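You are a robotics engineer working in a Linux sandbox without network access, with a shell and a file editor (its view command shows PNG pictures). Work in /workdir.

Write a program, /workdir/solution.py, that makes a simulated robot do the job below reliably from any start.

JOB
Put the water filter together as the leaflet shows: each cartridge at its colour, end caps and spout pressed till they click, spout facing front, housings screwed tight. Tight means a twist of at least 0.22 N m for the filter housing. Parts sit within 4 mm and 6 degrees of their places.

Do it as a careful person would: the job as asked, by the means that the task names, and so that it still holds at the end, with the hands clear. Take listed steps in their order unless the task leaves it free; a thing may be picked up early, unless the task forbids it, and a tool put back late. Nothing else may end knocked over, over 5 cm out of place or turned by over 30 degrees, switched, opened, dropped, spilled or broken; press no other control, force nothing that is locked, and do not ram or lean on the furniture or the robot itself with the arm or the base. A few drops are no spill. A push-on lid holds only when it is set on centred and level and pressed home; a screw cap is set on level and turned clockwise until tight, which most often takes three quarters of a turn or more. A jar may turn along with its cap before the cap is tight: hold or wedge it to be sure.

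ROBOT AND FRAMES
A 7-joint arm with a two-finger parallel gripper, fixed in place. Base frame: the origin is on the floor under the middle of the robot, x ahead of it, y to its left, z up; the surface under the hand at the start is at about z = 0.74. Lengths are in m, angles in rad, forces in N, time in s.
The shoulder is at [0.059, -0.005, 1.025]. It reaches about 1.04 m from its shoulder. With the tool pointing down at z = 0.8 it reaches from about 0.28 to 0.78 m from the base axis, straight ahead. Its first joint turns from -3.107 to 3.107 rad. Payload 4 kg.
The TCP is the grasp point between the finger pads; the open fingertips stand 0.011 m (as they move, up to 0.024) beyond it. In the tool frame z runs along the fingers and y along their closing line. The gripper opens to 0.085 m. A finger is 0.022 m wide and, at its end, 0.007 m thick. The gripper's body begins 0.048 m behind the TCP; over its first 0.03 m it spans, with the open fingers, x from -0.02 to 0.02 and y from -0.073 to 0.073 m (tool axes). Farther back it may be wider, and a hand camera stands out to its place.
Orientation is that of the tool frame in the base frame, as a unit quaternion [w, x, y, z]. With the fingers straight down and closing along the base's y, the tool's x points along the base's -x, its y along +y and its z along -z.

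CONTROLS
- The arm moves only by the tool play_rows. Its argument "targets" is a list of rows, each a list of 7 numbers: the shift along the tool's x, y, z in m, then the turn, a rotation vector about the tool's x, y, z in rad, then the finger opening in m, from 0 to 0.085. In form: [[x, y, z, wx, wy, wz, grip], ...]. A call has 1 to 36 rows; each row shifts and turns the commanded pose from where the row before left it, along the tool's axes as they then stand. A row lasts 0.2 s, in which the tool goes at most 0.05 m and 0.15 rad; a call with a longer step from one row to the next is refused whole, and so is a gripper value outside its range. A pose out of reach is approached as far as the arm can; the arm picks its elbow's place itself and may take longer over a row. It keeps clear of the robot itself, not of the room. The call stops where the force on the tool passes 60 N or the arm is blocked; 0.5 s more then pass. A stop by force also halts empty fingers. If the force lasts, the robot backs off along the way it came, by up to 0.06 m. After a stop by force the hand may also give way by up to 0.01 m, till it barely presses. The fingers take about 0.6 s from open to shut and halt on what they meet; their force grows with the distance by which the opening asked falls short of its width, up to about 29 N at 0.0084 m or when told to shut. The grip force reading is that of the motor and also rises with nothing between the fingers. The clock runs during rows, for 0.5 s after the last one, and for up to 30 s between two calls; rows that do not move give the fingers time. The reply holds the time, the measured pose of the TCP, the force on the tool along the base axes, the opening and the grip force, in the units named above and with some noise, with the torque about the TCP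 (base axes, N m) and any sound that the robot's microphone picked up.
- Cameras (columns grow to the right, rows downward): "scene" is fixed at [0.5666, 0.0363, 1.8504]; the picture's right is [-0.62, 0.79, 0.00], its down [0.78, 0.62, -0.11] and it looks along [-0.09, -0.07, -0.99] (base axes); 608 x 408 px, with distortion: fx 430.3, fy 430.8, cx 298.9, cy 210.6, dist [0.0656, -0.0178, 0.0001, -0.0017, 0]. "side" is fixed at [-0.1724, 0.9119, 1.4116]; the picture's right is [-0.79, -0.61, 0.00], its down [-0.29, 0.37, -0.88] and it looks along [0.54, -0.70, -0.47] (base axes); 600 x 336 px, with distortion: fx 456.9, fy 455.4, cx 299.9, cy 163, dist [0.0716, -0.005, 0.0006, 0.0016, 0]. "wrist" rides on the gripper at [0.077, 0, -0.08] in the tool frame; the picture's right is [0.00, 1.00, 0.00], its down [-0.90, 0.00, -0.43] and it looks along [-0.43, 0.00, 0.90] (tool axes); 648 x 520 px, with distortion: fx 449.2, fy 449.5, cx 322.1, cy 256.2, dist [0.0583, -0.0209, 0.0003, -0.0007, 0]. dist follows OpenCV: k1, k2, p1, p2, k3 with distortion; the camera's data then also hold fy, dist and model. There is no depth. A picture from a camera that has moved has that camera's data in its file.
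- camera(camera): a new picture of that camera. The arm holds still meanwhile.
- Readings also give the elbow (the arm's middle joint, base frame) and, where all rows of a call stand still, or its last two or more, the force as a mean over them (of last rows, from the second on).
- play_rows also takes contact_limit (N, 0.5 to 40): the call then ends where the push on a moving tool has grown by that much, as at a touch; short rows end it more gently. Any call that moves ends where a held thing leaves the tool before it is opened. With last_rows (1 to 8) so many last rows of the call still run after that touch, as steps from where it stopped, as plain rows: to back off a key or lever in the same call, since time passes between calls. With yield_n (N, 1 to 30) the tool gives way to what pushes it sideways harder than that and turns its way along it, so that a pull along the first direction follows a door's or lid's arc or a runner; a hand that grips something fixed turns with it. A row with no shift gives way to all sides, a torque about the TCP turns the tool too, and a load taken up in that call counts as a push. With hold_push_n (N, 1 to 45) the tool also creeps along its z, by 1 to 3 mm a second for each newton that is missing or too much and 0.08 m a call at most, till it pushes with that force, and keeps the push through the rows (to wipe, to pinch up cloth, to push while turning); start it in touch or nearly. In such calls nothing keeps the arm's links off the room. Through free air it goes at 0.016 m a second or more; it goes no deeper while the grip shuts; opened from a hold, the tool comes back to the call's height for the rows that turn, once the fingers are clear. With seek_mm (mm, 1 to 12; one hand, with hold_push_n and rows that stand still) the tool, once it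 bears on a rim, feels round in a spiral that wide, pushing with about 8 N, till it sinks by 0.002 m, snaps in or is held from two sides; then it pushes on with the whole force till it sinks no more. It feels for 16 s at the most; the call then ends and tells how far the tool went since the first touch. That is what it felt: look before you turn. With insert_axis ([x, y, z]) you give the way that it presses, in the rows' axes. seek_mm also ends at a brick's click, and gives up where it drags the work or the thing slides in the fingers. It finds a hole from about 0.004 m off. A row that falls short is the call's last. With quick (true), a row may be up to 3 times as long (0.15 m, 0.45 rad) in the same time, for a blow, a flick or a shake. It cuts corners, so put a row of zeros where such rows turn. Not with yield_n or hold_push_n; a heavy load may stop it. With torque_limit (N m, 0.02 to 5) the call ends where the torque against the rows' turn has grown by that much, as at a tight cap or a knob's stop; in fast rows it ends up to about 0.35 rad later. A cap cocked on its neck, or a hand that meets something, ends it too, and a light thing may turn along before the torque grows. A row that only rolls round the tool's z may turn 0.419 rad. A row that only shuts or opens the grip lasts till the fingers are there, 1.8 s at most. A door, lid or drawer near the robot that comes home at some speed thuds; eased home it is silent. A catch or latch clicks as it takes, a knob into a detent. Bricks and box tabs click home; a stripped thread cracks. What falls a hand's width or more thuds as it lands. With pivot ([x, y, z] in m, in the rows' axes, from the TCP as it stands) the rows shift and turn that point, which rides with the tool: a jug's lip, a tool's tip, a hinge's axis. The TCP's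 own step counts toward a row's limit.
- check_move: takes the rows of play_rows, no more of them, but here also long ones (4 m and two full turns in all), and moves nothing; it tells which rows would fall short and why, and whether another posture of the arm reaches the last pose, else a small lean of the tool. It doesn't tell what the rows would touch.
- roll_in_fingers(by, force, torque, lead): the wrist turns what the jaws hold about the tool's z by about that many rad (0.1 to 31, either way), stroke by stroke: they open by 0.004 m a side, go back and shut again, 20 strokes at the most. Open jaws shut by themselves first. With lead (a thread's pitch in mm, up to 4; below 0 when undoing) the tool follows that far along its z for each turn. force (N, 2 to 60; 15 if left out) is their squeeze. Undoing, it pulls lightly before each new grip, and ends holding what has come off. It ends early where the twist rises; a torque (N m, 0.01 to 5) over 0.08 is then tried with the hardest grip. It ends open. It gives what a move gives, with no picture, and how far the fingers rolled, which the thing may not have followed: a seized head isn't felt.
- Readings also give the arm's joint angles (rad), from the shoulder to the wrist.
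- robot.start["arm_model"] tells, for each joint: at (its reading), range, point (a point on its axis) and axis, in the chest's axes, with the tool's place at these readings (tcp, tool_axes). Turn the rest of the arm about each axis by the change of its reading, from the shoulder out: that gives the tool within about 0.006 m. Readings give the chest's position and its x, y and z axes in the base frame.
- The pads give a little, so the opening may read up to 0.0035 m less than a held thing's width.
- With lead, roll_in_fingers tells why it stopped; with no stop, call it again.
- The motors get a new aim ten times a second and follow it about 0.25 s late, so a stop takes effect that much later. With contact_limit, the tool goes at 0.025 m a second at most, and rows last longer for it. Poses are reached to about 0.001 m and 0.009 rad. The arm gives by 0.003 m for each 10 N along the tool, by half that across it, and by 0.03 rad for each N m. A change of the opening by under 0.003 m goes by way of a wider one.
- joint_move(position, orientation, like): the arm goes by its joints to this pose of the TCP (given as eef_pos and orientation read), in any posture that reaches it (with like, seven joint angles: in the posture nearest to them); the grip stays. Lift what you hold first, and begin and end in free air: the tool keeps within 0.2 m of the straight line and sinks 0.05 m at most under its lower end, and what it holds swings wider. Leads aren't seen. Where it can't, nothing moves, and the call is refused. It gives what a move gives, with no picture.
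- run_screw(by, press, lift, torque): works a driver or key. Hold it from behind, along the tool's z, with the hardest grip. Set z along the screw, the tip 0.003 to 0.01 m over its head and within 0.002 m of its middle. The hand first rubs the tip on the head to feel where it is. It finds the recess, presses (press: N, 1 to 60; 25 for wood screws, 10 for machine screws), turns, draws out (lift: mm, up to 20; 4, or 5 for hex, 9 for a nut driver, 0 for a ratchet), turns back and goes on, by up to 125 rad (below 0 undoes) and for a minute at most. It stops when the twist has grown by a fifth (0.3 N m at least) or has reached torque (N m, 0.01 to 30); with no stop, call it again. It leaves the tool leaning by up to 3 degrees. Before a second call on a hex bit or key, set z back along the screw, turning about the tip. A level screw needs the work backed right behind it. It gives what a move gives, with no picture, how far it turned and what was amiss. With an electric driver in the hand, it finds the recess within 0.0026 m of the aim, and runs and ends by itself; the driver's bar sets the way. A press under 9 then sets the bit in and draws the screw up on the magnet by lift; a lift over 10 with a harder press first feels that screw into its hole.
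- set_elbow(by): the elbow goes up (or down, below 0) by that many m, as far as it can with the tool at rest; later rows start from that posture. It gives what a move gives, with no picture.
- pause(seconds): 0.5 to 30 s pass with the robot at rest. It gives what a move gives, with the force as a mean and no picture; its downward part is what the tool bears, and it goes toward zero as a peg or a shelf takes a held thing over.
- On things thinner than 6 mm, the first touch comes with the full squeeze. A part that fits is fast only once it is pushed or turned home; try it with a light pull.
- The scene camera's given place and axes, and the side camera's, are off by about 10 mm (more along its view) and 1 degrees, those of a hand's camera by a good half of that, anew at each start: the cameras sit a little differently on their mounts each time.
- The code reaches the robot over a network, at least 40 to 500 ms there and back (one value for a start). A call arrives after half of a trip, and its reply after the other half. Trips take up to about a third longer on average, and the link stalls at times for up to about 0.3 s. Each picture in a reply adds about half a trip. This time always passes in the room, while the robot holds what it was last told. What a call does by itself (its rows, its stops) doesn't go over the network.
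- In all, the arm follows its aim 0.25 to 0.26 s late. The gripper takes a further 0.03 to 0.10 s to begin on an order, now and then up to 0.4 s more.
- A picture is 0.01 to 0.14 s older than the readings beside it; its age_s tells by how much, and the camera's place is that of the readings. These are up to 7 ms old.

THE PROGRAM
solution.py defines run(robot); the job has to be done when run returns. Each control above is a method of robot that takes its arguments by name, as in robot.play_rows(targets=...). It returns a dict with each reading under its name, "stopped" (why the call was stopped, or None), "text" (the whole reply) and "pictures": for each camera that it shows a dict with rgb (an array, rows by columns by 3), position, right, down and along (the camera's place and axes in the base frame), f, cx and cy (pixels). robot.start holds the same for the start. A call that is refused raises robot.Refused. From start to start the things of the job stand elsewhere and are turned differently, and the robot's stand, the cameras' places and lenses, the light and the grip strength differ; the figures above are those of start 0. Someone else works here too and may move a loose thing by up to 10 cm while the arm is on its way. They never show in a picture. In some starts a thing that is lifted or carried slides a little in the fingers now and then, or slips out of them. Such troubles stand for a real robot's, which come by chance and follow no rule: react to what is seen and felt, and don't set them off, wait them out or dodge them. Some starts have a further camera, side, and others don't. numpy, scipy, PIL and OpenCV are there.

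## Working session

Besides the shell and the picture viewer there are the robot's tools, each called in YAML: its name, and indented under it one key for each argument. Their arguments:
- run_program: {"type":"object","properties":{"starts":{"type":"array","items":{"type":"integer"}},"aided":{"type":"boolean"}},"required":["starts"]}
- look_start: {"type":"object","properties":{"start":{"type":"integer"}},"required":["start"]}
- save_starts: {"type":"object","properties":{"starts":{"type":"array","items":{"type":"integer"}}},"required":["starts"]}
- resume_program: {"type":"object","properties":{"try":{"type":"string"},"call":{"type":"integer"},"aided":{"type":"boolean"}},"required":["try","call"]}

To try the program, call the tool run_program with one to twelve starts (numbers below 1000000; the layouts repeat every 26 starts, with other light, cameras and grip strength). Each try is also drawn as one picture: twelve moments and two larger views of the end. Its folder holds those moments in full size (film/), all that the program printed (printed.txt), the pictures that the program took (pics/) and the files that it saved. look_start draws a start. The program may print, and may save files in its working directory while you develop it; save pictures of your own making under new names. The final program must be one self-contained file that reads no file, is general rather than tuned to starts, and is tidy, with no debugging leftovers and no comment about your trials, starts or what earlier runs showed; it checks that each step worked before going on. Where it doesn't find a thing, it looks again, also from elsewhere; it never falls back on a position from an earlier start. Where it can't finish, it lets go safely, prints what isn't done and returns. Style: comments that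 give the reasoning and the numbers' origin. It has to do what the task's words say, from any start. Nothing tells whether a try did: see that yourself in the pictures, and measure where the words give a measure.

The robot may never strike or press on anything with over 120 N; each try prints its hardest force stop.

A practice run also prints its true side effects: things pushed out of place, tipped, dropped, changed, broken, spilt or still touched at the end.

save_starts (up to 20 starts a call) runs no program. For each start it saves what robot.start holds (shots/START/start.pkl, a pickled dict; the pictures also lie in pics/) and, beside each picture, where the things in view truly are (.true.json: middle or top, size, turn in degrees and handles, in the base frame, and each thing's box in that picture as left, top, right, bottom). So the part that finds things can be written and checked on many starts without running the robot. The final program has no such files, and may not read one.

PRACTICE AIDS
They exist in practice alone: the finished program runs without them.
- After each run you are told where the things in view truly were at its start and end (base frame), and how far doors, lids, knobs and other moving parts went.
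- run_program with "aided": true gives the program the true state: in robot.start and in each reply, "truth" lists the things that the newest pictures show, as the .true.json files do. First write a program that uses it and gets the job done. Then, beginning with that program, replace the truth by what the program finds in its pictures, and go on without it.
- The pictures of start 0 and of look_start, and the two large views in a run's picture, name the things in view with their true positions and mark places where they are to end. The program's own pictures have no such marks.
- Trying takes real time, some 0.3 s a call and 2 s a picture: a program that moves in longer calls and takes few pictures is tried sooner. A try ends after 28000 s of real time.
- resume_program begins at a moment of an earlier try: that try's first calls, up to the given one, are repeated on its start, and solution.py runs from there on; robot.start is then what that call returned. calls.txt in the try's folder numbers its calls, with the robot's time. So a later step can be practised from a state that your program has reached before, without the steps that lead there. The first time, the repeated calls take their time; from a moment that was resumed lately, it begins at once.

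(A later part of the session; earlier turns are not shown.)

```bash
cd /workdir; cat src/d_*.py src/e_*.py
```

```text
# ---------------------------------------------------------------- reach and clearance

@dataclass
class Solid:
    """A box or an upright cylinder, in its own frame, that the hand has to keep clear of."""
    frame: np.ndarray
    half: np.ndarray
    round: bool = False
    floor: bool = False         # parts stand on it, so fingertips do come near it

    def distance(self, points):
        q = abs(carry(inverse(self.frame), points))
        out = q - self.half
        if self.round:
            out = np.stack([np.hypot(q[..., 0], q[..., 1]) - self.half[0], out[..., 2]], -1)
        return np.linalg.norm(np.maximum(out, 0), axis=-1) + np.minimum(out.max(-1), 0)

    def corners(self):
        x, y, z = self.half
        return carry(self.frame, rings([(x, -z), (x, z)], 16) if self.round else lattice([-x, x], [-y, y], [-z, z]))


def box(frame, xs, ys, zs, floor=False):
    spans = np.array([xs, ys, zs], float)
    return Solid(frame @ pose(spans.mean(1)), np.ptp(spans, axis=1) / 2, floor=floor)


def post(frame, radius, z0, z1, floor=False):
    return Solid(frame @ pose([0, 0, (z0 + z1) / 2]), np.array([radius, radius, (z1 - z0) / 2]), True, floor)


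def part_solids(kind, frame):
    if kind is SPOUT:
        return [post(frame, COLLAR_RADIUS, 0, BOW_LEVEL),
                box(frame, (-0.006, 2 * BOW_RADIUS + 0.006), (-0.008, 0.008), (BOW_LEVEL - 0.02, kind.height))]
    return [post(frame, kind.radius, 0, kind.height)]


def clearances(tools, points, solids, floor_gain=1):
    """For each tool pose, the least distance from the tool's points to the solids, up to 0.05 m."""
    tools = np.asarray(tools)
    spots = points @ tools[:, :3, :3].transpose(0, 2, 1) + tools[:, None, :3, 3]
    low, high = spots.min((0, 1)), spots.max((0, 1))
    near = [s for s in solids if np.linalg.norm(np.clip(s.frame[:3, 3], low, high) - s.frame[:3, 3]) < np.linalg.norm(s.half) + 0.05]
    return np.min([s.distance(spots).min(1) * (floor_gain if s.floor else 1) for s in near] + [np.full(len(tools), 0.05)], 0)


# The arm's upper arm, forearm, and wrist to TCP, from the joint points of its model.
SHOULDER, UPPER_ARM, FOREARM, WRIST = np.array([0.06, 0.0, 1.025]), 0.4208, 0.3144, 0.3096
NEAREST, FARTHEST = 0.29, 0.722         # shoulder to wrist: short of folded (0.244) and of straight (0.735)
ELBOW_UP = [0.0, 0.4, 0.0, 1.3, 0.0, 1.4, 0.0]      # the posture used throughout: last joint in mid range


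def bearing(place):
    return heading(place - SHOULDER)


def hand_axes(yaw, tilt):
    """Fingers down, the camera's side towards yaw, and the fingers leant that way by tilt."""
    return rot_z(yaw) @ rot([0, -tilt, 0]) @ np.diag([1.0, -1, -1])


def posture(tool):
    """With the elbow up: how far the wrist is from the shoulder, how much it bends, and how far the hand rolls."""
    x, y, z = tool[:3, :3].T
    to_wrist = tool[:3, 3] - WRIST * z - SHOULDER
    span, along = np.linalg.norm(to_wrist), unit(to_wrist)
    elbow_along = (UPPER_ARM ** 2 - FOREARM ** 2 + span ** 2) / (2 * span)
    elbow_up = np.sqrt(max(UPPER_ARM ** 2 - elbow_along ** 2, 0))
    forearm = unit(along * (span - elbow_along) - unit(UP - along * along[2]) * elbow_up)
    return span, np.arccos(np.clip(forearm @ z, -1, 1)), abs(np.arctan2(forearm @ y, forearm @ x))


def strain(tool):
    """How near a pose takes the arm to its limits: 0 is easy, over 1 is too far.

    The bend ends at 2.04, and at 0 the wrist flips. The roll ends at 3.05, and the elbow's own swing adds to it.
    """
    span, bend, roll = posture(tool)
    return max(0.0, (span - 0.68) / (FARTHEST + 0.001 - 0.68), (0.36 - span) / (0.36 - NEAREST + 0.001),
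               (bend - 1.7) / 0.25, (0.6 - bend) / 0.35, (roll - 1.2) / 1.1)


def within_reach(tool):
    """The pose, drawn in towards the shoulder or pushed away from it as far as the arm needs."""
    to_wrist = tool[:3, 3] - WRIST * tool[:3, 2] - SHOULDER
    span = np.linalg.norm(to_wrist)
    level = unit(to_wrist * [1, 1, 0]) * np.sqrt(max(np.clip(span, NEAREST, FARTHEST) ** 2 - to_wrist[2] ** 2, 0))
    tool = pose(level - to_wrist * [1, 1, 0]) @ tool
    # The nearer the hand, the less the wrist bends.
    for _ in range(40):
        span, bend, roll = posture(tool)
        if bend <= 1.98 and (bend >= 0.2 and roll <= 2.6 or span > 0.6):
            break
        tool = pose((-0.004 if bend > 1.98 else 0.004) * unit(level)) @ tool
    return tool


def straight(a, b, shares):
    turn = rotvec(a[:3, :3].T @ b[:3, :3])
    return [pose(a[:3, 3] + s * (b - a)[:3, 3], a[:3, :3] @ rot(s * turn)) for s in shares]


def swing(a, b, shares):
    """Poses from a to b on an arc round the shoulder, with the hand turning through its middle position."""
    def split(tool):
        around = bearing(tool[:3, 3])
        local = pose(axes=rot_z(-around)) @ pose(-SHOULDER) @ tool
        yaw = heading(np.cross(UP, local[:3, 1]))
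        return np.array([around, yaw]), pose(local[:3, 3], rot_z(-yaw) @ local[:3, :3])

    (angles_a, local_a), (angles_b, local_b) = split(a), split(b)
    poses = []
    for s, local in zip(shares, straight(local_a, local_b, shares)):
        around, yaw = angles_a + s * (angles_b - angles_a)
        poses.append(pose(SHOULDER, rot_z(around)) @ pose(local[:3, 3], rot_z(yaw) @ local[:3, :3]))
    return poses


def eased(a, b, step, turn_step=0.1):
    """Shares of the way from a to b, one a row, that start and end slowly."""
    shift, turn = separation(a, b)
    count = 1 + int(np.ceil(1.5 * max(shift / step, turn / turn_step)))
    s = np.arange(1, count + 1) / count
    return s * s * (3 - 2 * s)


def route(start, goal, points, solids, widened, room):
    """The two corners of the lowest way up, across and down that keeps the tool's points clear.

    The way across keeps 15 mm from the widened solids, with this much more room below. The ways up and down may come as near as
    4 mm, or as near as their ends are anyway.
    """
    least = np.minimum(clearances([start, goal], points, solids) - 0.002, 0.004)
    shares = np.linspace(0, 1, 25)
    for level in np.arange(min(start[2, 3], goal[2, 3]), 1.3, 0.015):
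        a, b = (within_reach(raised(end, max(0, level - end[2, 3]))) for end in (start, goal))
        if (clearances([raised(within_reach(p), -room) for p in swing(a, b, shares)], points, widened).min() > 0.015
                and clearances(straight(start, a, shares[::3]), points, solids).min() > least[0]
                and clearances(straight(goal, b, shares[::3]), points, solids).min() > least[1]):
            return a, b
    raise Trouble("there is no clear way for the hand")


def camera_pose(point, distance, yaw, tilt, aside=0.0):
    """The tool pose from which the hand camera looks at a point, straight or from aside; yaw counts from the point's bearing."""
    axes = hand_axes(bearing(point) + yaw, tilt)
    return pose(point - axes @ (CAMERA[:3, 3] + distance * CAMERA[:3, 2] + aside * CAMERA[:3, 0]), axes)


def overview_pose(around, out):
    """Looking straight down on the table at this bearing and this far out from the shoulder."""
    return camera_pose(np.r_[SHOULDER[:2], TABLE] + rot_z(around) @ [out, 0, 0], 0.59, 0, 25 * DEG)


# ---------------------------------------------------------------- grips

class Grip(NamedTuple):
    tool: np.ndarray            # the tool's pose in the part's frame
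    width: float
    opening: float              # on the way there


def grip_spot(kind):
    """The spout is taken by its bow, about over its centre of mass: there it has the least cause to swing."""
    return np.array([middle(kind)[0], 0, kind.grip_level])


def tip_corners(opening):
    return lattice([-PAD_HALF, PAD_HALF], [-opening / 2, opening / 2], [fingertip(opening)])


def tip_level(tool, opening):
    """The height of the fingertips' lowest corner."""
    return carry(tool, tip_corners(opening))[:, 2].min()


def top_grip(kind, yaw, tilt, floor):
    """A grip on an upright part, with the fingertips above this height on it."""
    axes, tip = hand_axes(yaw, tilt), fingertip(kind.grip_width)
    tool = pose(grip_spot(kind) - axes[:, 2] * (tip - kind.grip_inset), axes)
    return Grip(raised(tool, max(0, floor - tip_level(tool, kind.grip_width))), kind.grip_width, min(kind.grip_width + 0.02, OPEN))


def side_grip(part, level, width, axes, floor, solids):
    """The grip at this height on a fallen part that covers most of it with the pads, and the share covered.

    The fingers keep clear of the solids, and of the floor that the part is to be set on: (down, depth) in its frame.
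    """
    tip, spot, opening = fingertip(width), np.array([0, 0, level]), width + 0.014
    shifts = lattice(np.arange(-8, 9, 2) * 0.001, [0], np.arange(17, -4, -2) * 0.001 - tip)
    touch = lattice([0], [0], np.linspace(-1, 1, 7) * min(0.008, 0.4 * part.kind.height)) @ axes - shifts[:, None]
    cover = (ramp(PAD_HALF - abs(touch[..., 0]), 0, 0.004) * ramp(tip - touch[..., 2], 0, 0.004)).mean(1)
    cover *= ((spot + (shifts[:, None] + tip_corners(width)) @ axes.T) @ floor[0]).max(1) < floor[1]
    order = [k for k in np.argsort(abs(shifts[:, 0]) - cover) if cover[k] > 0.3]
    fingers = np.vstack([hand_skin(opening), hand_skin(width)])
    for some in np.split(np.array(order, int), [1]):
        tools = [pose(spot + axes @ shifts[k], axes) for k in some]
        gaps = clearances([part.pose @ tool for tool in tools], fingers[fingers[:, 2] > tip - 0.03], solids) if tools else []
        for k, tool, gap in zip(some, tools, gaps):
            if gap > 0.0015:
                return Grip(tool, width, opening), cover[k]
    return None, 0


def lowest(kind, down):
    """How far a part reaches in this direction of its own frame."""
    return (skin(kind) @ down).max()


def between_pads(kind, held):
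    """A part's pose in the tool frame, once the closing fingers have centred it and turned it flat to the pads."""
    axis = held[:3, 2]
    if abs(axis[1]) > 0.7:
        return held
    axes = turn_onto(axis, unit(axis * [1, 0, 1])) @ held[:3, :3]
    if kind is SPOUT and abs(axes[1, 1]) > 0.8:
        axes = turn_onto(axes[:, 1], unit(axes[:, 1] * [0, 1, 0])) @ axes
    return pose(held[:3, 3] * [1, 0, 1], axes)


def backed_off(kind, frame, tool, width):
    """The tool drawn back along its fingers till they are 10 mm over the part, or well beside a tall one."""
    top = carry(frame, skin(kind))[:, 2].max()
    way = max(top + 0.01 - tip_level(tool, width), 0) / -tool[2, 2]
    return tool @ pose([0, 0, -way if way < 0.13 else -0.07])


def awkwardness(kind, frame, grip, lift, solids, slack=0.0):
    """A cost for holding a part at this frame, lifting it, and coming or going with open fingers.

    A plan is made without slack, so that it is still allowed with it when things turn out a little different.
    """
    tool = raised(frame @ grip.tool, 0.005 * slack)
    if tool[2, 2] > -0.4:
        return np.inf
    above, back = raised(tool, lift), backed_off(kind, frame, tool, grip.width)
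    effort = max(strain(tool), strain(above), strain(back))
    if effort > 1 + 0.1 * slack:
        return np.inf
    points = np.vstack([hand_skin(grip.opening), hand_skin(grip.width)])      # closing fingers grow longer
    gap = clearances([above, *straight(tool, back, [0, 0.33, 0.67, 1])], points, solids, floor_gain=8).min()
    if gap < 0.002 * (1 - slack):
        return np.inf
    return effort ** 2 + 3 * ramp(gap, 0.02, 0) ** 2 + 0.05 * abs(wrap(heading(tool[:, 0]) - bearing(tool[:3, 3])))


# ---------------------------------------------------------------- the arm

class Arm:
    """Moves in absolute poses, and pictures of the hand camera.

    Rows count from the commanded pose, and the joints stick some 0.5 mm to either side of it. Correcting
    from the readings would only hunt to and fro, so the commanded pose is kept track of instead.
    """

    def __init__(self, robot):
        self.robot, self.reply = robot, robot.start
        self.aim = self.reading         # the commanded pose, in the readings' terms
        self.bias = np.eye(4)           # from a pose as read to the pose that the camera tells
        self.opening = OPEN             # as last ordered
        self.mount = np.zeros(6)        # shift and turn of the camera from its nominal seat
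        self.wood = None
        self.clicks = 0                 # how many replies have told of a snap so far

    @property
    def reading(self):
        w, x, y, z = self.reply["orientation"]
        return pose(self.reply["eef_pos"], Rotation.from_quat([x, y, z, w]).as_matrix())

    @property
    def tool(self):
        return self.reading @ self.bias

    @property
    def ordered(self):
        return self.aim @ self.bias

    @property
    def width(self):
        return self.reply["width"]

    @property
    def joints(self):
        return self.reply["joint angles"]

    @property
    def twisted(self):
        """The wrist has flipped or the elbow hangs far out, so that reach is no longer as posture() works it out."""
        return self.joints[5] < 0 or abs(self.joints[2]) > 1.5

    def call(self, control, **arguments):
        """Use one of the robot's controls; gives why it stopped, if it did."""
        try:
            self.reply = getattr(self.robot, control)(**arguments)
        except self.robot.Refused as refusal:
            raise Trouble(f"{control} was refused: {refusal}") from None
        self.clicks += bool(re.search("heard:.*(snap|click)", self.reply["text"]))
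        return self.reply["stopped"]

    def follow(self, poses, **options):
        """Play a row for each pose, or more where one would be too long; gives why that stopped, if it did."""
        way = [self.aim]
        for goal in (p @ inverse(self.bias) for p in poses):
            shift, turn = separation(way[-1], goal)
            count = int(max(shift / 0.048, turn / 0.145)) + 1
            way += straight(way[-1], goal, np.arange(1, count + 1) / count)
        for first in range(0, len(way) - 1, 36):
            chain = way[first:first + 37]
            steps = [inverse(a) @ b for a, b in zip(chain, chain[1:])]
            rows = [[*map(float, step[:3, 3]), *map(float, rotvec(step[:3, :3])), float(self.opening)] for step in steps]
            stopped = self.call("play_rows", targets=rows, **options)
            self.aim = chain[-1]
            if "out of reach" in self.reply["text"]:
                self.aim = self.reading
                raise Trouble("a pose was out of the arm's reach")
            if stopped:
                # After a stop the commanded pose lies on the rows' line, as far along as the tool got.
                line = [p for a, b in zip(chain, chain[1:]) for p in straight(a, b, np.linspace(0, 1, 16))]
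                self.aim = min(line, key=lambda p: np.dot(separation(p, self.reading), [1, 0.05]))
                return stopped
        return None

    def move(self, goal, step=0.035, path=straight):
        """Go through free air, by at most this step a row."""
        start = self.ordered
        if np.dot(separation(start, goal), [1, 0.1]) < 0.001:
            return
        stopped = self.follow([within_reach(p) for p in path(start, goal, eased(start, goal, step))])
        if stopped:
            raise Trouble(f"a move was stopped: {stopped}")
        # In free air the readings scatter round the commanded pose; a large gap means that a control has moved it.
        gap = np.dot(separation(self.aim, self.reading), [1, 0.15])
        self.aim, = straight(self.aim, self.reading, [1 if gap > 0.005 else 0.2])

    def feel(self, goal, limit, step=0.003):
        """Go straight till the push has grown by the limit; tells whether it did.

        The arm stops 0.25 s late and gives 1.65 N a mm, so each mm of the step adds 2 N to the touch.
        """
        start = self.ordered
        count = int(separation(start, goal)[0] / step) + 1
        return bool(self.follow(straight(start, goal, np.arange(1, count + 1) / count), contact_limit=limit))

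    def hold_still(self):
        self.follow([self.ordered])

    def set_fingers(self, opening):
        self.opening = min(opening, OPEN)
        self.hold_still()

    def wind_wrist(self, angle):
        """Roll about the fingers' own axis till the last joint reads about this angle, and set the elbow up again."""
        start, roll = self.ordered, self.joints[6] - angle
        self.follow([start @ pose(axes=rot_z(roll * share)) for share in (0.25, 0.5, 0.75, 1)])
        self.raise_elbow()

    def raise_elbow(self):
        """The elbow drifts aside as the wrist rolls, which takes the wrist's joints towards their ends."""
        if abs(self.joints[2]) > 0.6:
            self.call("set_elbow", by=0.2)
            self.aim = self.reading

    def take_posture(self, goal):
        x, y, z, w = Rotation.from_matrix(goal[:3, :3]).as_quat().tolist()
        like = [bearing(goal[:3, 3]), *ELBOW_UP[1:]]
        stopped = self.call("joint_move", position=goal[:3, 3].tolist(), orientation=[w, x, y, z], like=like)
        self.aim = self.reading if stopped else goal

    def untwist(self):
        """A change of posture swings the hand about, so it is made well over all things on the table."""
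        with suppress(Trouble):
            self.move(raised(self.ordered, max(0.02, 1.12 - self.tool[2, 3])))
        self.take_posture(overview_pose(np.clip(bearing(self.tool[:3, 3]), -0.6, 0.6), 0.6))

    def look(self):
        self.hold_still()       # a picture is older than its pose, so the arm has to be quite at rest
        picture = self.robot.camera(camera="wrist")["pictures"]["wrist"]
        view = View(picture, self.width, self.mount, self.wood)
        self.bias = inverse(self.reading) @ view.tool
        return view
```

```bash
cd /workdir; cat src/h_*.py
```

```text
# ---------------------------------------------------------------- picking up and setting down

ALL_ROUND = np.arange(0, 360, 15) * DEG
SPOUT_GRIPS = [(yaw, tilt * DEG) for yaw in (0, np.pi) for tilt in range(-40, 56, 5)]
SPOUT_LIFT = PEG_LENGTH + 0.01
OVER_CATCH = 0.006              # this far from home the peg is well in the port, and 4.5 mm short of its catch
GENTLE = 2.5, 0.0012            # limit and step of a 5 N touch: at 10 N the spout swings in the fingers


def any_way_round(seat, extra=0):
    """The poses that a round part may take in its seat, as (extra cost, pose)."""
    return [(extra, seat @ pose(axes=rot_z(yaw))) for yaw in ALL_ROUND]


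def table_seats(kind, down, spots, extra=0):
    """The poses at these spots in which a part rests on the table, with this direction of its own frame downwards."""
    axes = turn_onto(down, -UP)
    # The fingertips may reach under a thin part, and then touch down first.
    resting = pose(UP * (lowest(kind, down) + 0.008 * (kind in (GASKET, SPOUT))) - axes @ middle(kind) * [1, 1, 0], axes)
    seats = [frame @ resting for spot in spots for _, frame in any_way_round(pose(spot))]
    # A part that lies across the line to the shoulder is the easiest to stand up.
    return [(extra + 2 * abs(frame[:3, 2] @ unit((frame[:3, 3] - SHOULDER) * [1, 1, 0])), frame) for frame in seats]


def lying_side(kind, tool_axes):
    """The side of a part that comes to lie on the table, if the hand is to stay above it."""
    return unit(tool_axes[:, 2] * ([0, 1, 0] if kind is SPOUT else [1, 1, 0]))


class Handler(Finder):
    """Chooses grips, takes parts up, brings them to their seats and lets them go."""

    def __init__(self, robot):
        super().__init__(robot)
        self.failed = []                # tool poses at which a grip came to nothing

    # Choosing a grip. Options are (extra cost, [(extra cost, grip)], the seats for a given grip).

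    def obstacles(self, part, frame):
        """All but the part itself and those that it is stacked on at this frame."""
        return self.bench.solids([part] + [p for p in self.bench.parts if p.state == "fitted" and apart(p.pose, frame) < 0.02])

    def best_release(self, part, seats, grip, lift, slack=1.0):
        """The one of a part's possible poses in its seat that suits the arm best, as (cost, pose)."""
        solids, grip = self.obstacles(part, seats[0][1]), grip._replace(opening=grip.width + 0.01)
        return min(((extra + awkwardness(part.kind, frame, grip, lift, solids, slack), frame) for extra, frame in seats),
                   key=lambda option: option[0])

    def choose_grip(self, part, options, lift):
        """The grip that suits both ends of the way best, and its seats. Of each option only the easiest grip is followed up."""
        solids = self.obstacles(part, part.pose)

        def effort(extra, grip):
            repeats = sum(np.dot(separation(part.pose @ grip.tool, tool), [1, 0.03]) < 0.015 for tool in self.failed)
            return extra + 3 * repeats + awkwardness(part.kind, part.pose, grip, 0.02, solids)

        best, best_cost = None, np.inf
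        for extra, grips, seats in sorted(options, key=lambda option: option[0]):
            if extra < best_cost and grips:
                cost, grip = min(((extra + effort(*entry), entry[1]) for entry in grips), key=lambda entry: entry[0])
                if cost < best_cost and seats(grip):
                    cost += self.best_release(part, seats(grip), grip, lift, 0.0)[0]
                    if cost < best_cost:
                        best, best_cost = (grip, seats(grip)), cost
        if best is None:
            raise Trouble(f"the hand can't get at the {part.kind.name}")
        return best

    def upright_options(self, part, seats):
        """The part stays upright, so one tilt of the hand serves both ends."""
        kind = part.kind
        if kind is SPOUT:
            # Only a camera that is behind the stem sees the collar past the bow.
            return [(2 * tilt ** 2 + 10 * (yaw == 0 or tilt > 32 * DEG), [(0, top_grip(kind, yaw, tilt, 0))], lambda _: seats)
                    for yaw, tilt in SPOUT_GRIPS]
        # Only on its rest can the fingertips reach under a gasket.
        return [(2 * tilt ** 2 + (floor > kind.tip_floor), [(0, top_grip(kind, yaw, tilt, floor)) for yaw in ALL_ROUND], lambda _: seats)
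                for tilt in np.arange(0, 56, 5) * DEG for floor in {kind.tip_floor, max(kind.tip_floor, 0.0012)}]

    def righting_options(self, part):
        """A fallen part is gripped across its axis, and the hand leans one way to take it and the other way to stand it up.

        If that can't be done where it lies, or it is upside down, it is first laid at a better spot.
        """
        kind, down = part.kind, -part.pose[2, :3]
        spots, solids, body = self.bench.free_spots(part, 3), self.bench.solids([part]), part_solids(kind, np.eye(4))
        standing = self.spout_rests(part, True) if kind is SPOUT else table_seats(kind, -UP, spots)

        def lying(grip):
            return table_seats(kind, lying_side(kind, grip.tool[:3, :3]), spots)

        def grips(all_axes, holds, to_stand):
            found = []
            for axes in all_axes:
                if abs(axes[:, 1] @ down) < 0.55 and axes[:, 2] @ down > 0.42:
                    side = lying_side(kind, axes)
                    floor = (-UP, 0.001 - kind.tip_floor) if to_stand else (side, lowest(kind, side) - 0.001)
                    for rank, (level, width) in enumerate(holds):
                        grip, cover = side_grip(part, level, width, axes, floor, solids)
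                        if grip and clearances([grip.tool], hand_skin(grip.opening), body)[0] > 0.001:
                            found.append((0.5 * rank + 3 * (1 - cover) + 2 * abs(axes[:, 1] @ down), grip))
            return found

        # The spout's peg is known well enough to meet a hole only if it lay flat, and is held where it can't sag.
        sure_holds = kind.side_holds[:int(self.bench.lies_flat(part.pose))] if kind is SPOUT else kind.side_holds
        options = []
        for tilt in np.arange(-175, 180, 10) * DEG:
            across = [hand_axes(heading(down) + yaw, tilt) for yaw in ALL_ROUND]
            if abs(tilt) < 66 * DEG:
                options.append((0, grips(across, sure_holds, True), lambda _: standing))
            if abs(np.sin(tilt)) > 0.4 and kind is not GASKET:
                options.append((12, grips(across, kind.side_holds, False), lying))
            if kind is CAP:
                # A cap is short enough to be taken by its ends as well.
                by_ends = [rot_z(tilt) @ hand_axes(0, np.pi / 2) @ rot_z(roll) for roll in (np.pi / 2, -np.pi / 2)]
                options.append((12, grips(by_ends, [(kind.height / 2, kind.height)], False), lying))
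        return options

    def spout_rests(self, spout, anywhere=False):
        """Where the spout can stand unlatched and be taken anew: in the port, unless its bow points at the housings, or in the block."""
        bench = self.bench
        seats = [(4 + abs(yaw), bench.spout_seat(yaw)) for yaw in np.arange(-45, 226, 15) * DEG if yaw or anywhere]
        if anywhere and bench.block is not None:
            seats += any_way_round(raised(bench.block, BLOCK_HEIGHT), 8)
        solids = bench.solids([spout])
        grips = [top_grip(SPOUT, yaw, tilt, 0) for yaw, tilt in SPOUT_GRIPS[::2]]
        return [(extra, frame) for extra, frame in seats if any(awkwardness(SPOUT, frame, grip, SPOUT_LIFT, solids) < np.inf for grip in grips)]

    def turning_options(self, spout):
        """The seats are the stages of the turn to the front that a grip can follow, with the peg in the port."""
        bench, solids = self.bench, self.bench.solids([spout])
        # The turn doesn't pass the housings, which stand a quarter turn clockwise from the front.
        off = wrap(bench.off_front(spout.pose) - np.pi / 2) + np.pi / 2
        stages = [(5 * bool(yaw) + 5 * abs(yaw), raised(bench.spout_seat(yaw), OVER_CATCH)) for yaw in np.linspace(off, 0, 2 + int(abs(off) / 0.1))]

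        def followed(grip):
            return list(takewhile(lambda stage: awkwardness(SPOUT, stage[1], grip, 0, solids) < np.inf, stages))

        return [(2 * tilt ** 2, [(0, top_grip(SPOUT, yaw, tilt, 0))], followed) for yaw, tilt in SPOUT_GRIPS]

    # Picking up

    def pick(self, kind, seats, lift):
        """Take up the nearest part of a kind, with a grip that will also do at its seat. A spout that was stood up in the port stays there."""
        for _ in range(5):
            if not self.bench.loose(kind):
                raise Trouble(f"no {kind.name} was found")
            # Fallen parts come first, before the base fills up round them.
            part = min(self.bench.loose(kind), key=lambda p: (p.upright, np.linalg.norm(p.pose[:3, 3] - SHOULDER)))
            upright = part.upright
            grip, goals = self.choose_grip(part, self.upright_options(part, seats) if upright else self.righting_options(part), lift)
            self.take(part, grip)
            self.arm.move(raised(self.arm.ordered, 0.02), 0.01)
            if upright:
                return
            if kind is SPOUT and lean(goals[0][1]) < 10 * DEG:
                self.rest_spout(self.line_up(goals, SPOUT_LIFT))
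                if self.bench.in_port(part):
                    return
            else:
                self.set_down(goals)
        raise Trouble(f"the {kind.name} could not be stood up")

    def take(self, part, grip):
        arm, kind = self.arm, part.kind

        def before():
            return backed_off(kind, part.pose, part.pose @ grip.tool, grip.width)

        self.failed.append(part.pose @ grip.tool)       # until it has worked
        arm.opening = grip.opening
        self.travel(before(), MOVED_BY_OTHERS, descend=False)
        self.look_before_reaching(part)
        for _ in range(3):
            if np.dot(separation(arm.ordered, before()), [1, 0.05]) < 0.003:
                break
            self.travel(before())
            self.look_before_reaching(part)
        self.fresh = False
        try:
            if arm.feel(part.pose @ grip.tool, 4):
                raise Trouble(f"the fingers met something on the way to the {kind.name}")
            self.grasp(part, grip)
        except Trouble:
            self.bench.forget(part)
            raise
        self.failed.pop()

    def grasp(self, part, grip):
        """Close on a part. The finger that touches first may rock a gasket, which is then let down and taken again."""
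        arm, kind = self.arm, part.kind
        for _ in range(3):
            arm.set_fingers(grip.width + 0.005)
            arm.set_fingers(0)
            width = arm.width
            if abs(width - grip.width) > 0.004:
                arm.set_fingers(grip.opening)
                raise Trouble(f"the fingers closed to {width * 1000:.0f} mm on the {kind.name}")
            view = self.look()
            frame = standing = view.tool @ between_pads(kind, inverse(view.tool) @ part.pose)
            if kind is GASKET and part.upright:
                fit = self.fit_held(view, kind, standing)
                frame = fit.pose if fit.quality > GOOD_FIT else standing
            if lean(inverse(standing) @ frame) < 2.5 * DEG:
                break
        self.part, self.grip, part.state = part, grip._replace(tool=inverse(frame) @ view.tool), "held"

    # Watching the hold

    def gripping(self):
        """Empty fingers shut to nothing."""
        return self.part is not None and self.arm.width > 0.004

    def by_bow(self):
        return self.part.kind is SPOUT and self.grip.tool[2, 3] > BOW_LEVEL

    def check_width(self):
        if abs(self.arm.width - self.grip.width) > 0.005:
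            raise Trouble(f"the {self.part.kind.name} has slipped from its hold")

    def seen_at(self, tool, frame):
        """Take note that the held part is at this frame while the tool is at that one."""
        self.grip = self.grip._replace(tool=inverse(frame) @ tool)
        self.part.pose = frame

    def fit_held(self, view, kind, start):
        """Flat pads keep a cylinder's attitude, and its weight only slides it down. A thin ring is free in every way."""
        closing = view.tool[:3, 1]
        axes = np.c_[unit(np.cross(closing, UP)), unit(closing * [1, 1, 0]), UP]
        spread = [0.002, 0.0005, 0.003, 0.1, 0.05, 0] if kind is GASKET else [0.0001, 0.0004, 0.003, 0, 0, 0]
        fit = fit_outlines([view], part_pieces(kind), start, spread, 0.003, axes, pivot=middle(kind))
        # Farther than this it has caught some other outline.
        shift, turn = separation(start, fit.pose)
        return fit if shift < 0.012 and turn < 20 * DEG else Fit(start, 0.0, fit.seen)

    def check_hold(self, view):
        """Follow a round part that has slid in the fingers; tells whether it has."""
        self.check_width()
        kind, start = self.part.kind, view.tool @ self.held
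        if kind is SPOUT:
            return False
        others = [raised(start, -drop) for drop in np.arange(-0.005, min(kind.height + 0.005, 0.04), 0.004)]
        if kind is GASKET:
            others += [turned(start, middle(kind), self.grip.tool[:3, 1] * angle * DEG) for angle in (-36, -24, -12, 12, 24, 36)]
        fit = self.fit_held(view, kind, start)
        other = max((self.fit_held(view, kind, frame) for frame in others), key=lambda fit: fit.quality)
        fit = other if other.quality > fit.quality + 0.1 else fit
        slid = fit.quality > GOOD_FIT and np.dot(separation(start, fit.pose), [1, 0.01]) > 0.0012
        if slid:
            self.seen_at(view.tool, fit.pose)
        return slid

    def sound_spout(self, frame):
        """The spout can swing in the fingers, and its peg hangs 0.16 m under them.

        Seen edge on, only the grey top of its collar tells of that, and only before the plain table. The peg is
        first touched down there: that gives the depth, which the picture can't.
        """
        arm, bench = self.arm, self.bench
        solids, stands = bench.solids()[1:], []
        for shift in rings([(0.07, 0), (0.1, 0), (0.14, 0)], 12):
            stand = raised(pose(shift) @ frame, bench.table + PEG_LENGTH - frame[2, 3])
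            collar = carry(stand, UP * COLLAR_HEIGHT) + UP * SLIDE
            sight = unit(collar - (stand @ self.grip.tool @ CAMERA)[:3, 3])
            if min(s.distance(np.array([stand[:3, 3], collar + 0.04 * sight, collar + 0.08 * sight])).min() for s in solids) > 0.025:
                stands.append((10 * np.linalg.norm(shift), stand))
        cost, stand = self.best_release(self.part, stands, self.grip, SLIDE) if stands else (np.inf, None)
        if cost == np.inf:
            return
        self.travel(raised(stand, SLIDE) @ self.grip.tool, MOVED_BY_OTHERS)
        self.check_width()
        if arm.feel(raised(stand, -0.015) @ self.grip.tool, *GENTLE):
            self.check_width()
            hanging = arm.tool @ self.held
            self.seen_at(arm.tool, raised(hanging, bench.table + PEG_LENGTH - hanging[2, 3]))
        arm.move(raised(arm.ordered, 0.01), 0.01)
        if self.by_bow():
            view = self.look()
            seen = self.swung_spout(view)
            self.seen_at(view.tool, raised(seen, self.part.pose[2, 3] - seen[2, 3]))

    def swung_spout(self, view):
        """The spout's pose, swung about its grip on the bow to where its collar shows, if that does."""
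        start, spot = self.part.pose, grip_spot(SPOUT)
        fits = [fit_outlines([view], [COLLAR_TOP], turned(start, spot, [0, angle * DEG, 0]), [0, 0, 0, 0.015, 0.03, 0], 0.003,
                             start[:3, :3], pivot=spot) for angle in np.r_[0, -12:12.1:1.5]]
        # Its far half is all that shows, so a true fit scores about 0.5, and others up to 0.3.
        fit = max(fits, key=lambda fit: fit.quality + 0.1 * (fit is fits[0]))
        return fit.pose if fit.quality > 0.33 else start

    # Setting down

    def line_up(self, seats, lift):
        """Hold the part this high over its seat, check both, and give the pose that it is to take there."""
        bench, first = self.bench, self.bench.base
        for turn in range(4):
            held, base = self.held, bench.base
            cost, frame = self.best_release(self.part, [(extra, base @ inverse(first) @ seat) for extra, seat in seats], self.grip, lift)
            if cost == np.inf:
                break
            if self.part.kind is SPOUT and turn == 0:
                self.sound_spout(frame)
                continue
            self.travel(within_reach(raised(frame, lift + SLIDE) @ self.grip.tool), MOVED_BY_OTHERS)
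            view = self.look()
            self.check_hold(view)
            if not bench.check_base([view]):
                raise Trouble("the base is not where it was")
            if np.dot(separation(held, self.held), [1, 0.05]) < 0.005:
                return bench.base @ inverse(base) @ frame
        raise Trouble(f"the hand can't set the {self.part.kind.name} down as it holds it")

    def lower(self, frame, entry, done):
        """Lower the part to this pose, into an opening that begins entry above it.

        done tells from the part's height over that pose whether it went in. A part that has landed on the
        rim is lifted and tried where the opening is now likeliest: the play is about 1 mm, so each miss rules
        out a disc of that radius. Errors are largest along the pads, and now and then several times the usual.
        """
        arm, kind, held = self.arm, self.part.kind, self.held
        along = unit(np.cross(UP, (frame @ self.grip.tool)[:3, 1]))
        steps = lattice(np.arange(-55, 56) * 0.0003, np.arange(-12, 13) * 0.0003, [0])
        offsets = steps @ np.array([along, np.cross(UP, along), UP])
        chance = prior = (1 + (steps[:, 0] / 0.002) ** 2) ** -1.2 * np.exp(-0.5 * (steps[:, 1] / 0.0012) ** 2)
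        touch, drift = {SPOUT: GENTLE, GASKET: (3,)}.get(kind, (4,)), np.zeros(3)
        for _ in range(25 if kind is SPOUT else 12):
            offset = offsets[ndimage.gaussian_filter(chance.reshape(-1, 25), 2).argmax()] - drift
            for height in (entry + 0.004, -0.004, -0.004, -0.004):
                touched = arm.feel(pose(offset + UP * height) @ frame @ self.grip.tool, *touch)
                landed = (arm.tool @ self.held - frame)[:3, 3]
                # Between the rim and the floor, a touch is only the wall brushing by.
                if (touched or height < 0) and not 0.002 < landed[2] < entry - 0.0025:
                    break
            self.check_width()
            if done(landed[2]):
                return
            # The joints' friction leaves the tool off its aim in much the same way each time.
            drift = (drift + (landed - offset) * [1, 1, 0]) / 2
            chance = chance * (0.1 + 0.9 * ramp(np.linalg.norm((offsets - landed)[:, :2], axis=1), 0.0005, 0.0013))
            if kind is SPOUT and landed[2] < entry - 0.005:
                break           # it has gone down beside its hole, and needs a new sounding
            if kind is SPOUT and landed[2] > entry + 0.002:
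                self.seen_at(arm.tool, raised(arm.tool @ self.held, entry - landed[2]))
            arm.move(raised(arm.ordered, 0.008 + max(0, entry - landed[2])), 0.01)
            if kind is not SPOUT and self.check_hold(self.look()):
                chance = prior
            if separation(held, self.held)[1] > 8 * DEG:
                break           # it has tipped, and needs a new grip
        raise Trouble(f"the {kind.name} did not go in")

    def let_go(self, frame, state):
        arm, part, width = self.arm, self.part, self.grip.width
        part.pose, part.state, self.part = frame, state, None
        arm.set_fingers(max(width, arm.width) + 0.01)
        arm.move(backed_off(part.kind, frame, arm.ordered, width), 0.015)
        return part

    def set_down(self, seats):
        """Set the part on the table by feel, and see how it has settled."""
        cost, frame = self.best_release(self.part, seats, self.grip, 0.03) if seats else (np.inf, None)
        if cost == np.inf:
            raise Trouble(f"there is no room to set the {self.part.kind.name} down")
        self.travel(within_reach(raised(frame, 2 * SLIDE) @ self.grip.tool), MOVED_BY_OTHERS)
        for height in (SLIDE, -0.015):
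            if self.arm.feel(raised(frame, height) @ self.grip.tool, 3):
                break
        part = self.let_go(frame, "loose")
        try:
            views = self.close_views(part.centre)
        finally:
            self.bench.forget(part)
        if not self.bench.identify(views, part.kind, part.centre):
            raise Trouble(f"the {part.kind.name} has not stayed where it was set down")

    def peg_is_in(self):
        """In a bore, a step to either side puts a moment on the fingers."""
        arm, start, moments = self.arm, self.arm.ordered, []
        for side in (1, -1, 0):
            arm.follow([start @ pose([0, 0.003 * side, 0])] * 2)
            moments.append(np.cross(UP, start[:3, 1]) @ arm.reply["moment"])
        return abs(moments[0] - moments[1]) > 0.1

    def rest_spout(self, frame):
        """Stand the spout in a hole; lower() goes 4 mm further than it is told. Held by its bow, it may swing past the hole."""
        def is_in(height):
            return height < 0.002 and self.peg_is_in() if self.by_bow() else height < 0.003

        self.lower(raised(frame, OVER_CATCH + 0.004), PEG_LENGTH - OVER_CATCH - 0.004, is_in)
        self.let_go(self.bench.resting(frame), "loose")

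    def put_down(self):
        """Get rid of the held part, upright if that can be done, else as it hangs."""
        kind, spots = self.part.kind, self.bench.free_spots(self.part, 3)
        if self.by_bow():
            self.rest_spout(self.line_up(self.spout_rests(self.part, True), SPOUT_LIFT))
        elif kind is SPOUT:
            self.set_down(table_seats(kind, lying_side(kind, self.grip.tool[:3, :3]), spots))
        else:
            hanging = -(self.arm.tool @ self.held)[2, :3]
            self.set_down(table_seats(kind, -UP, spots) + table_seats(kind, hanging, spots, 10))

    def stand_clear(self):
        """Go straight up, which frees open fingers and a held part alike. A part that holds against a light pull is left."""
        arm, part = self.arm, self.part
        arm.aim = arm.reading
        if part:
            part.pose = arm.tool @ self.held
            fast = self.gripping() and arm.feel(raised(arm.ordered, 0.02), 5) and self.gripping()
            if fast and self.bench.in_port(part):
                self.let_go(part.pose, "fitted")
            elif fast or not self.gripping():
                self.bench.forget(part)
                self.part = None
        if self.part is None:
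            arm.set_fingers(arm.width + 0.005)
        low = tip_level(arm.tool, arm.width) if self.part is None else carry(arm.tool @ self.held, skin(self.part.kind))[:, 2].min()
        with suppress(Trouble):
            arm.move(raised(arm.ordered, max(0.01, self.bench.table + 0.16 - low)), 0.02)
        arm.raise_elbow()
        if arm.twisted or abs(arm.joints[6]) > 2.7:
            arm.untwist()
```

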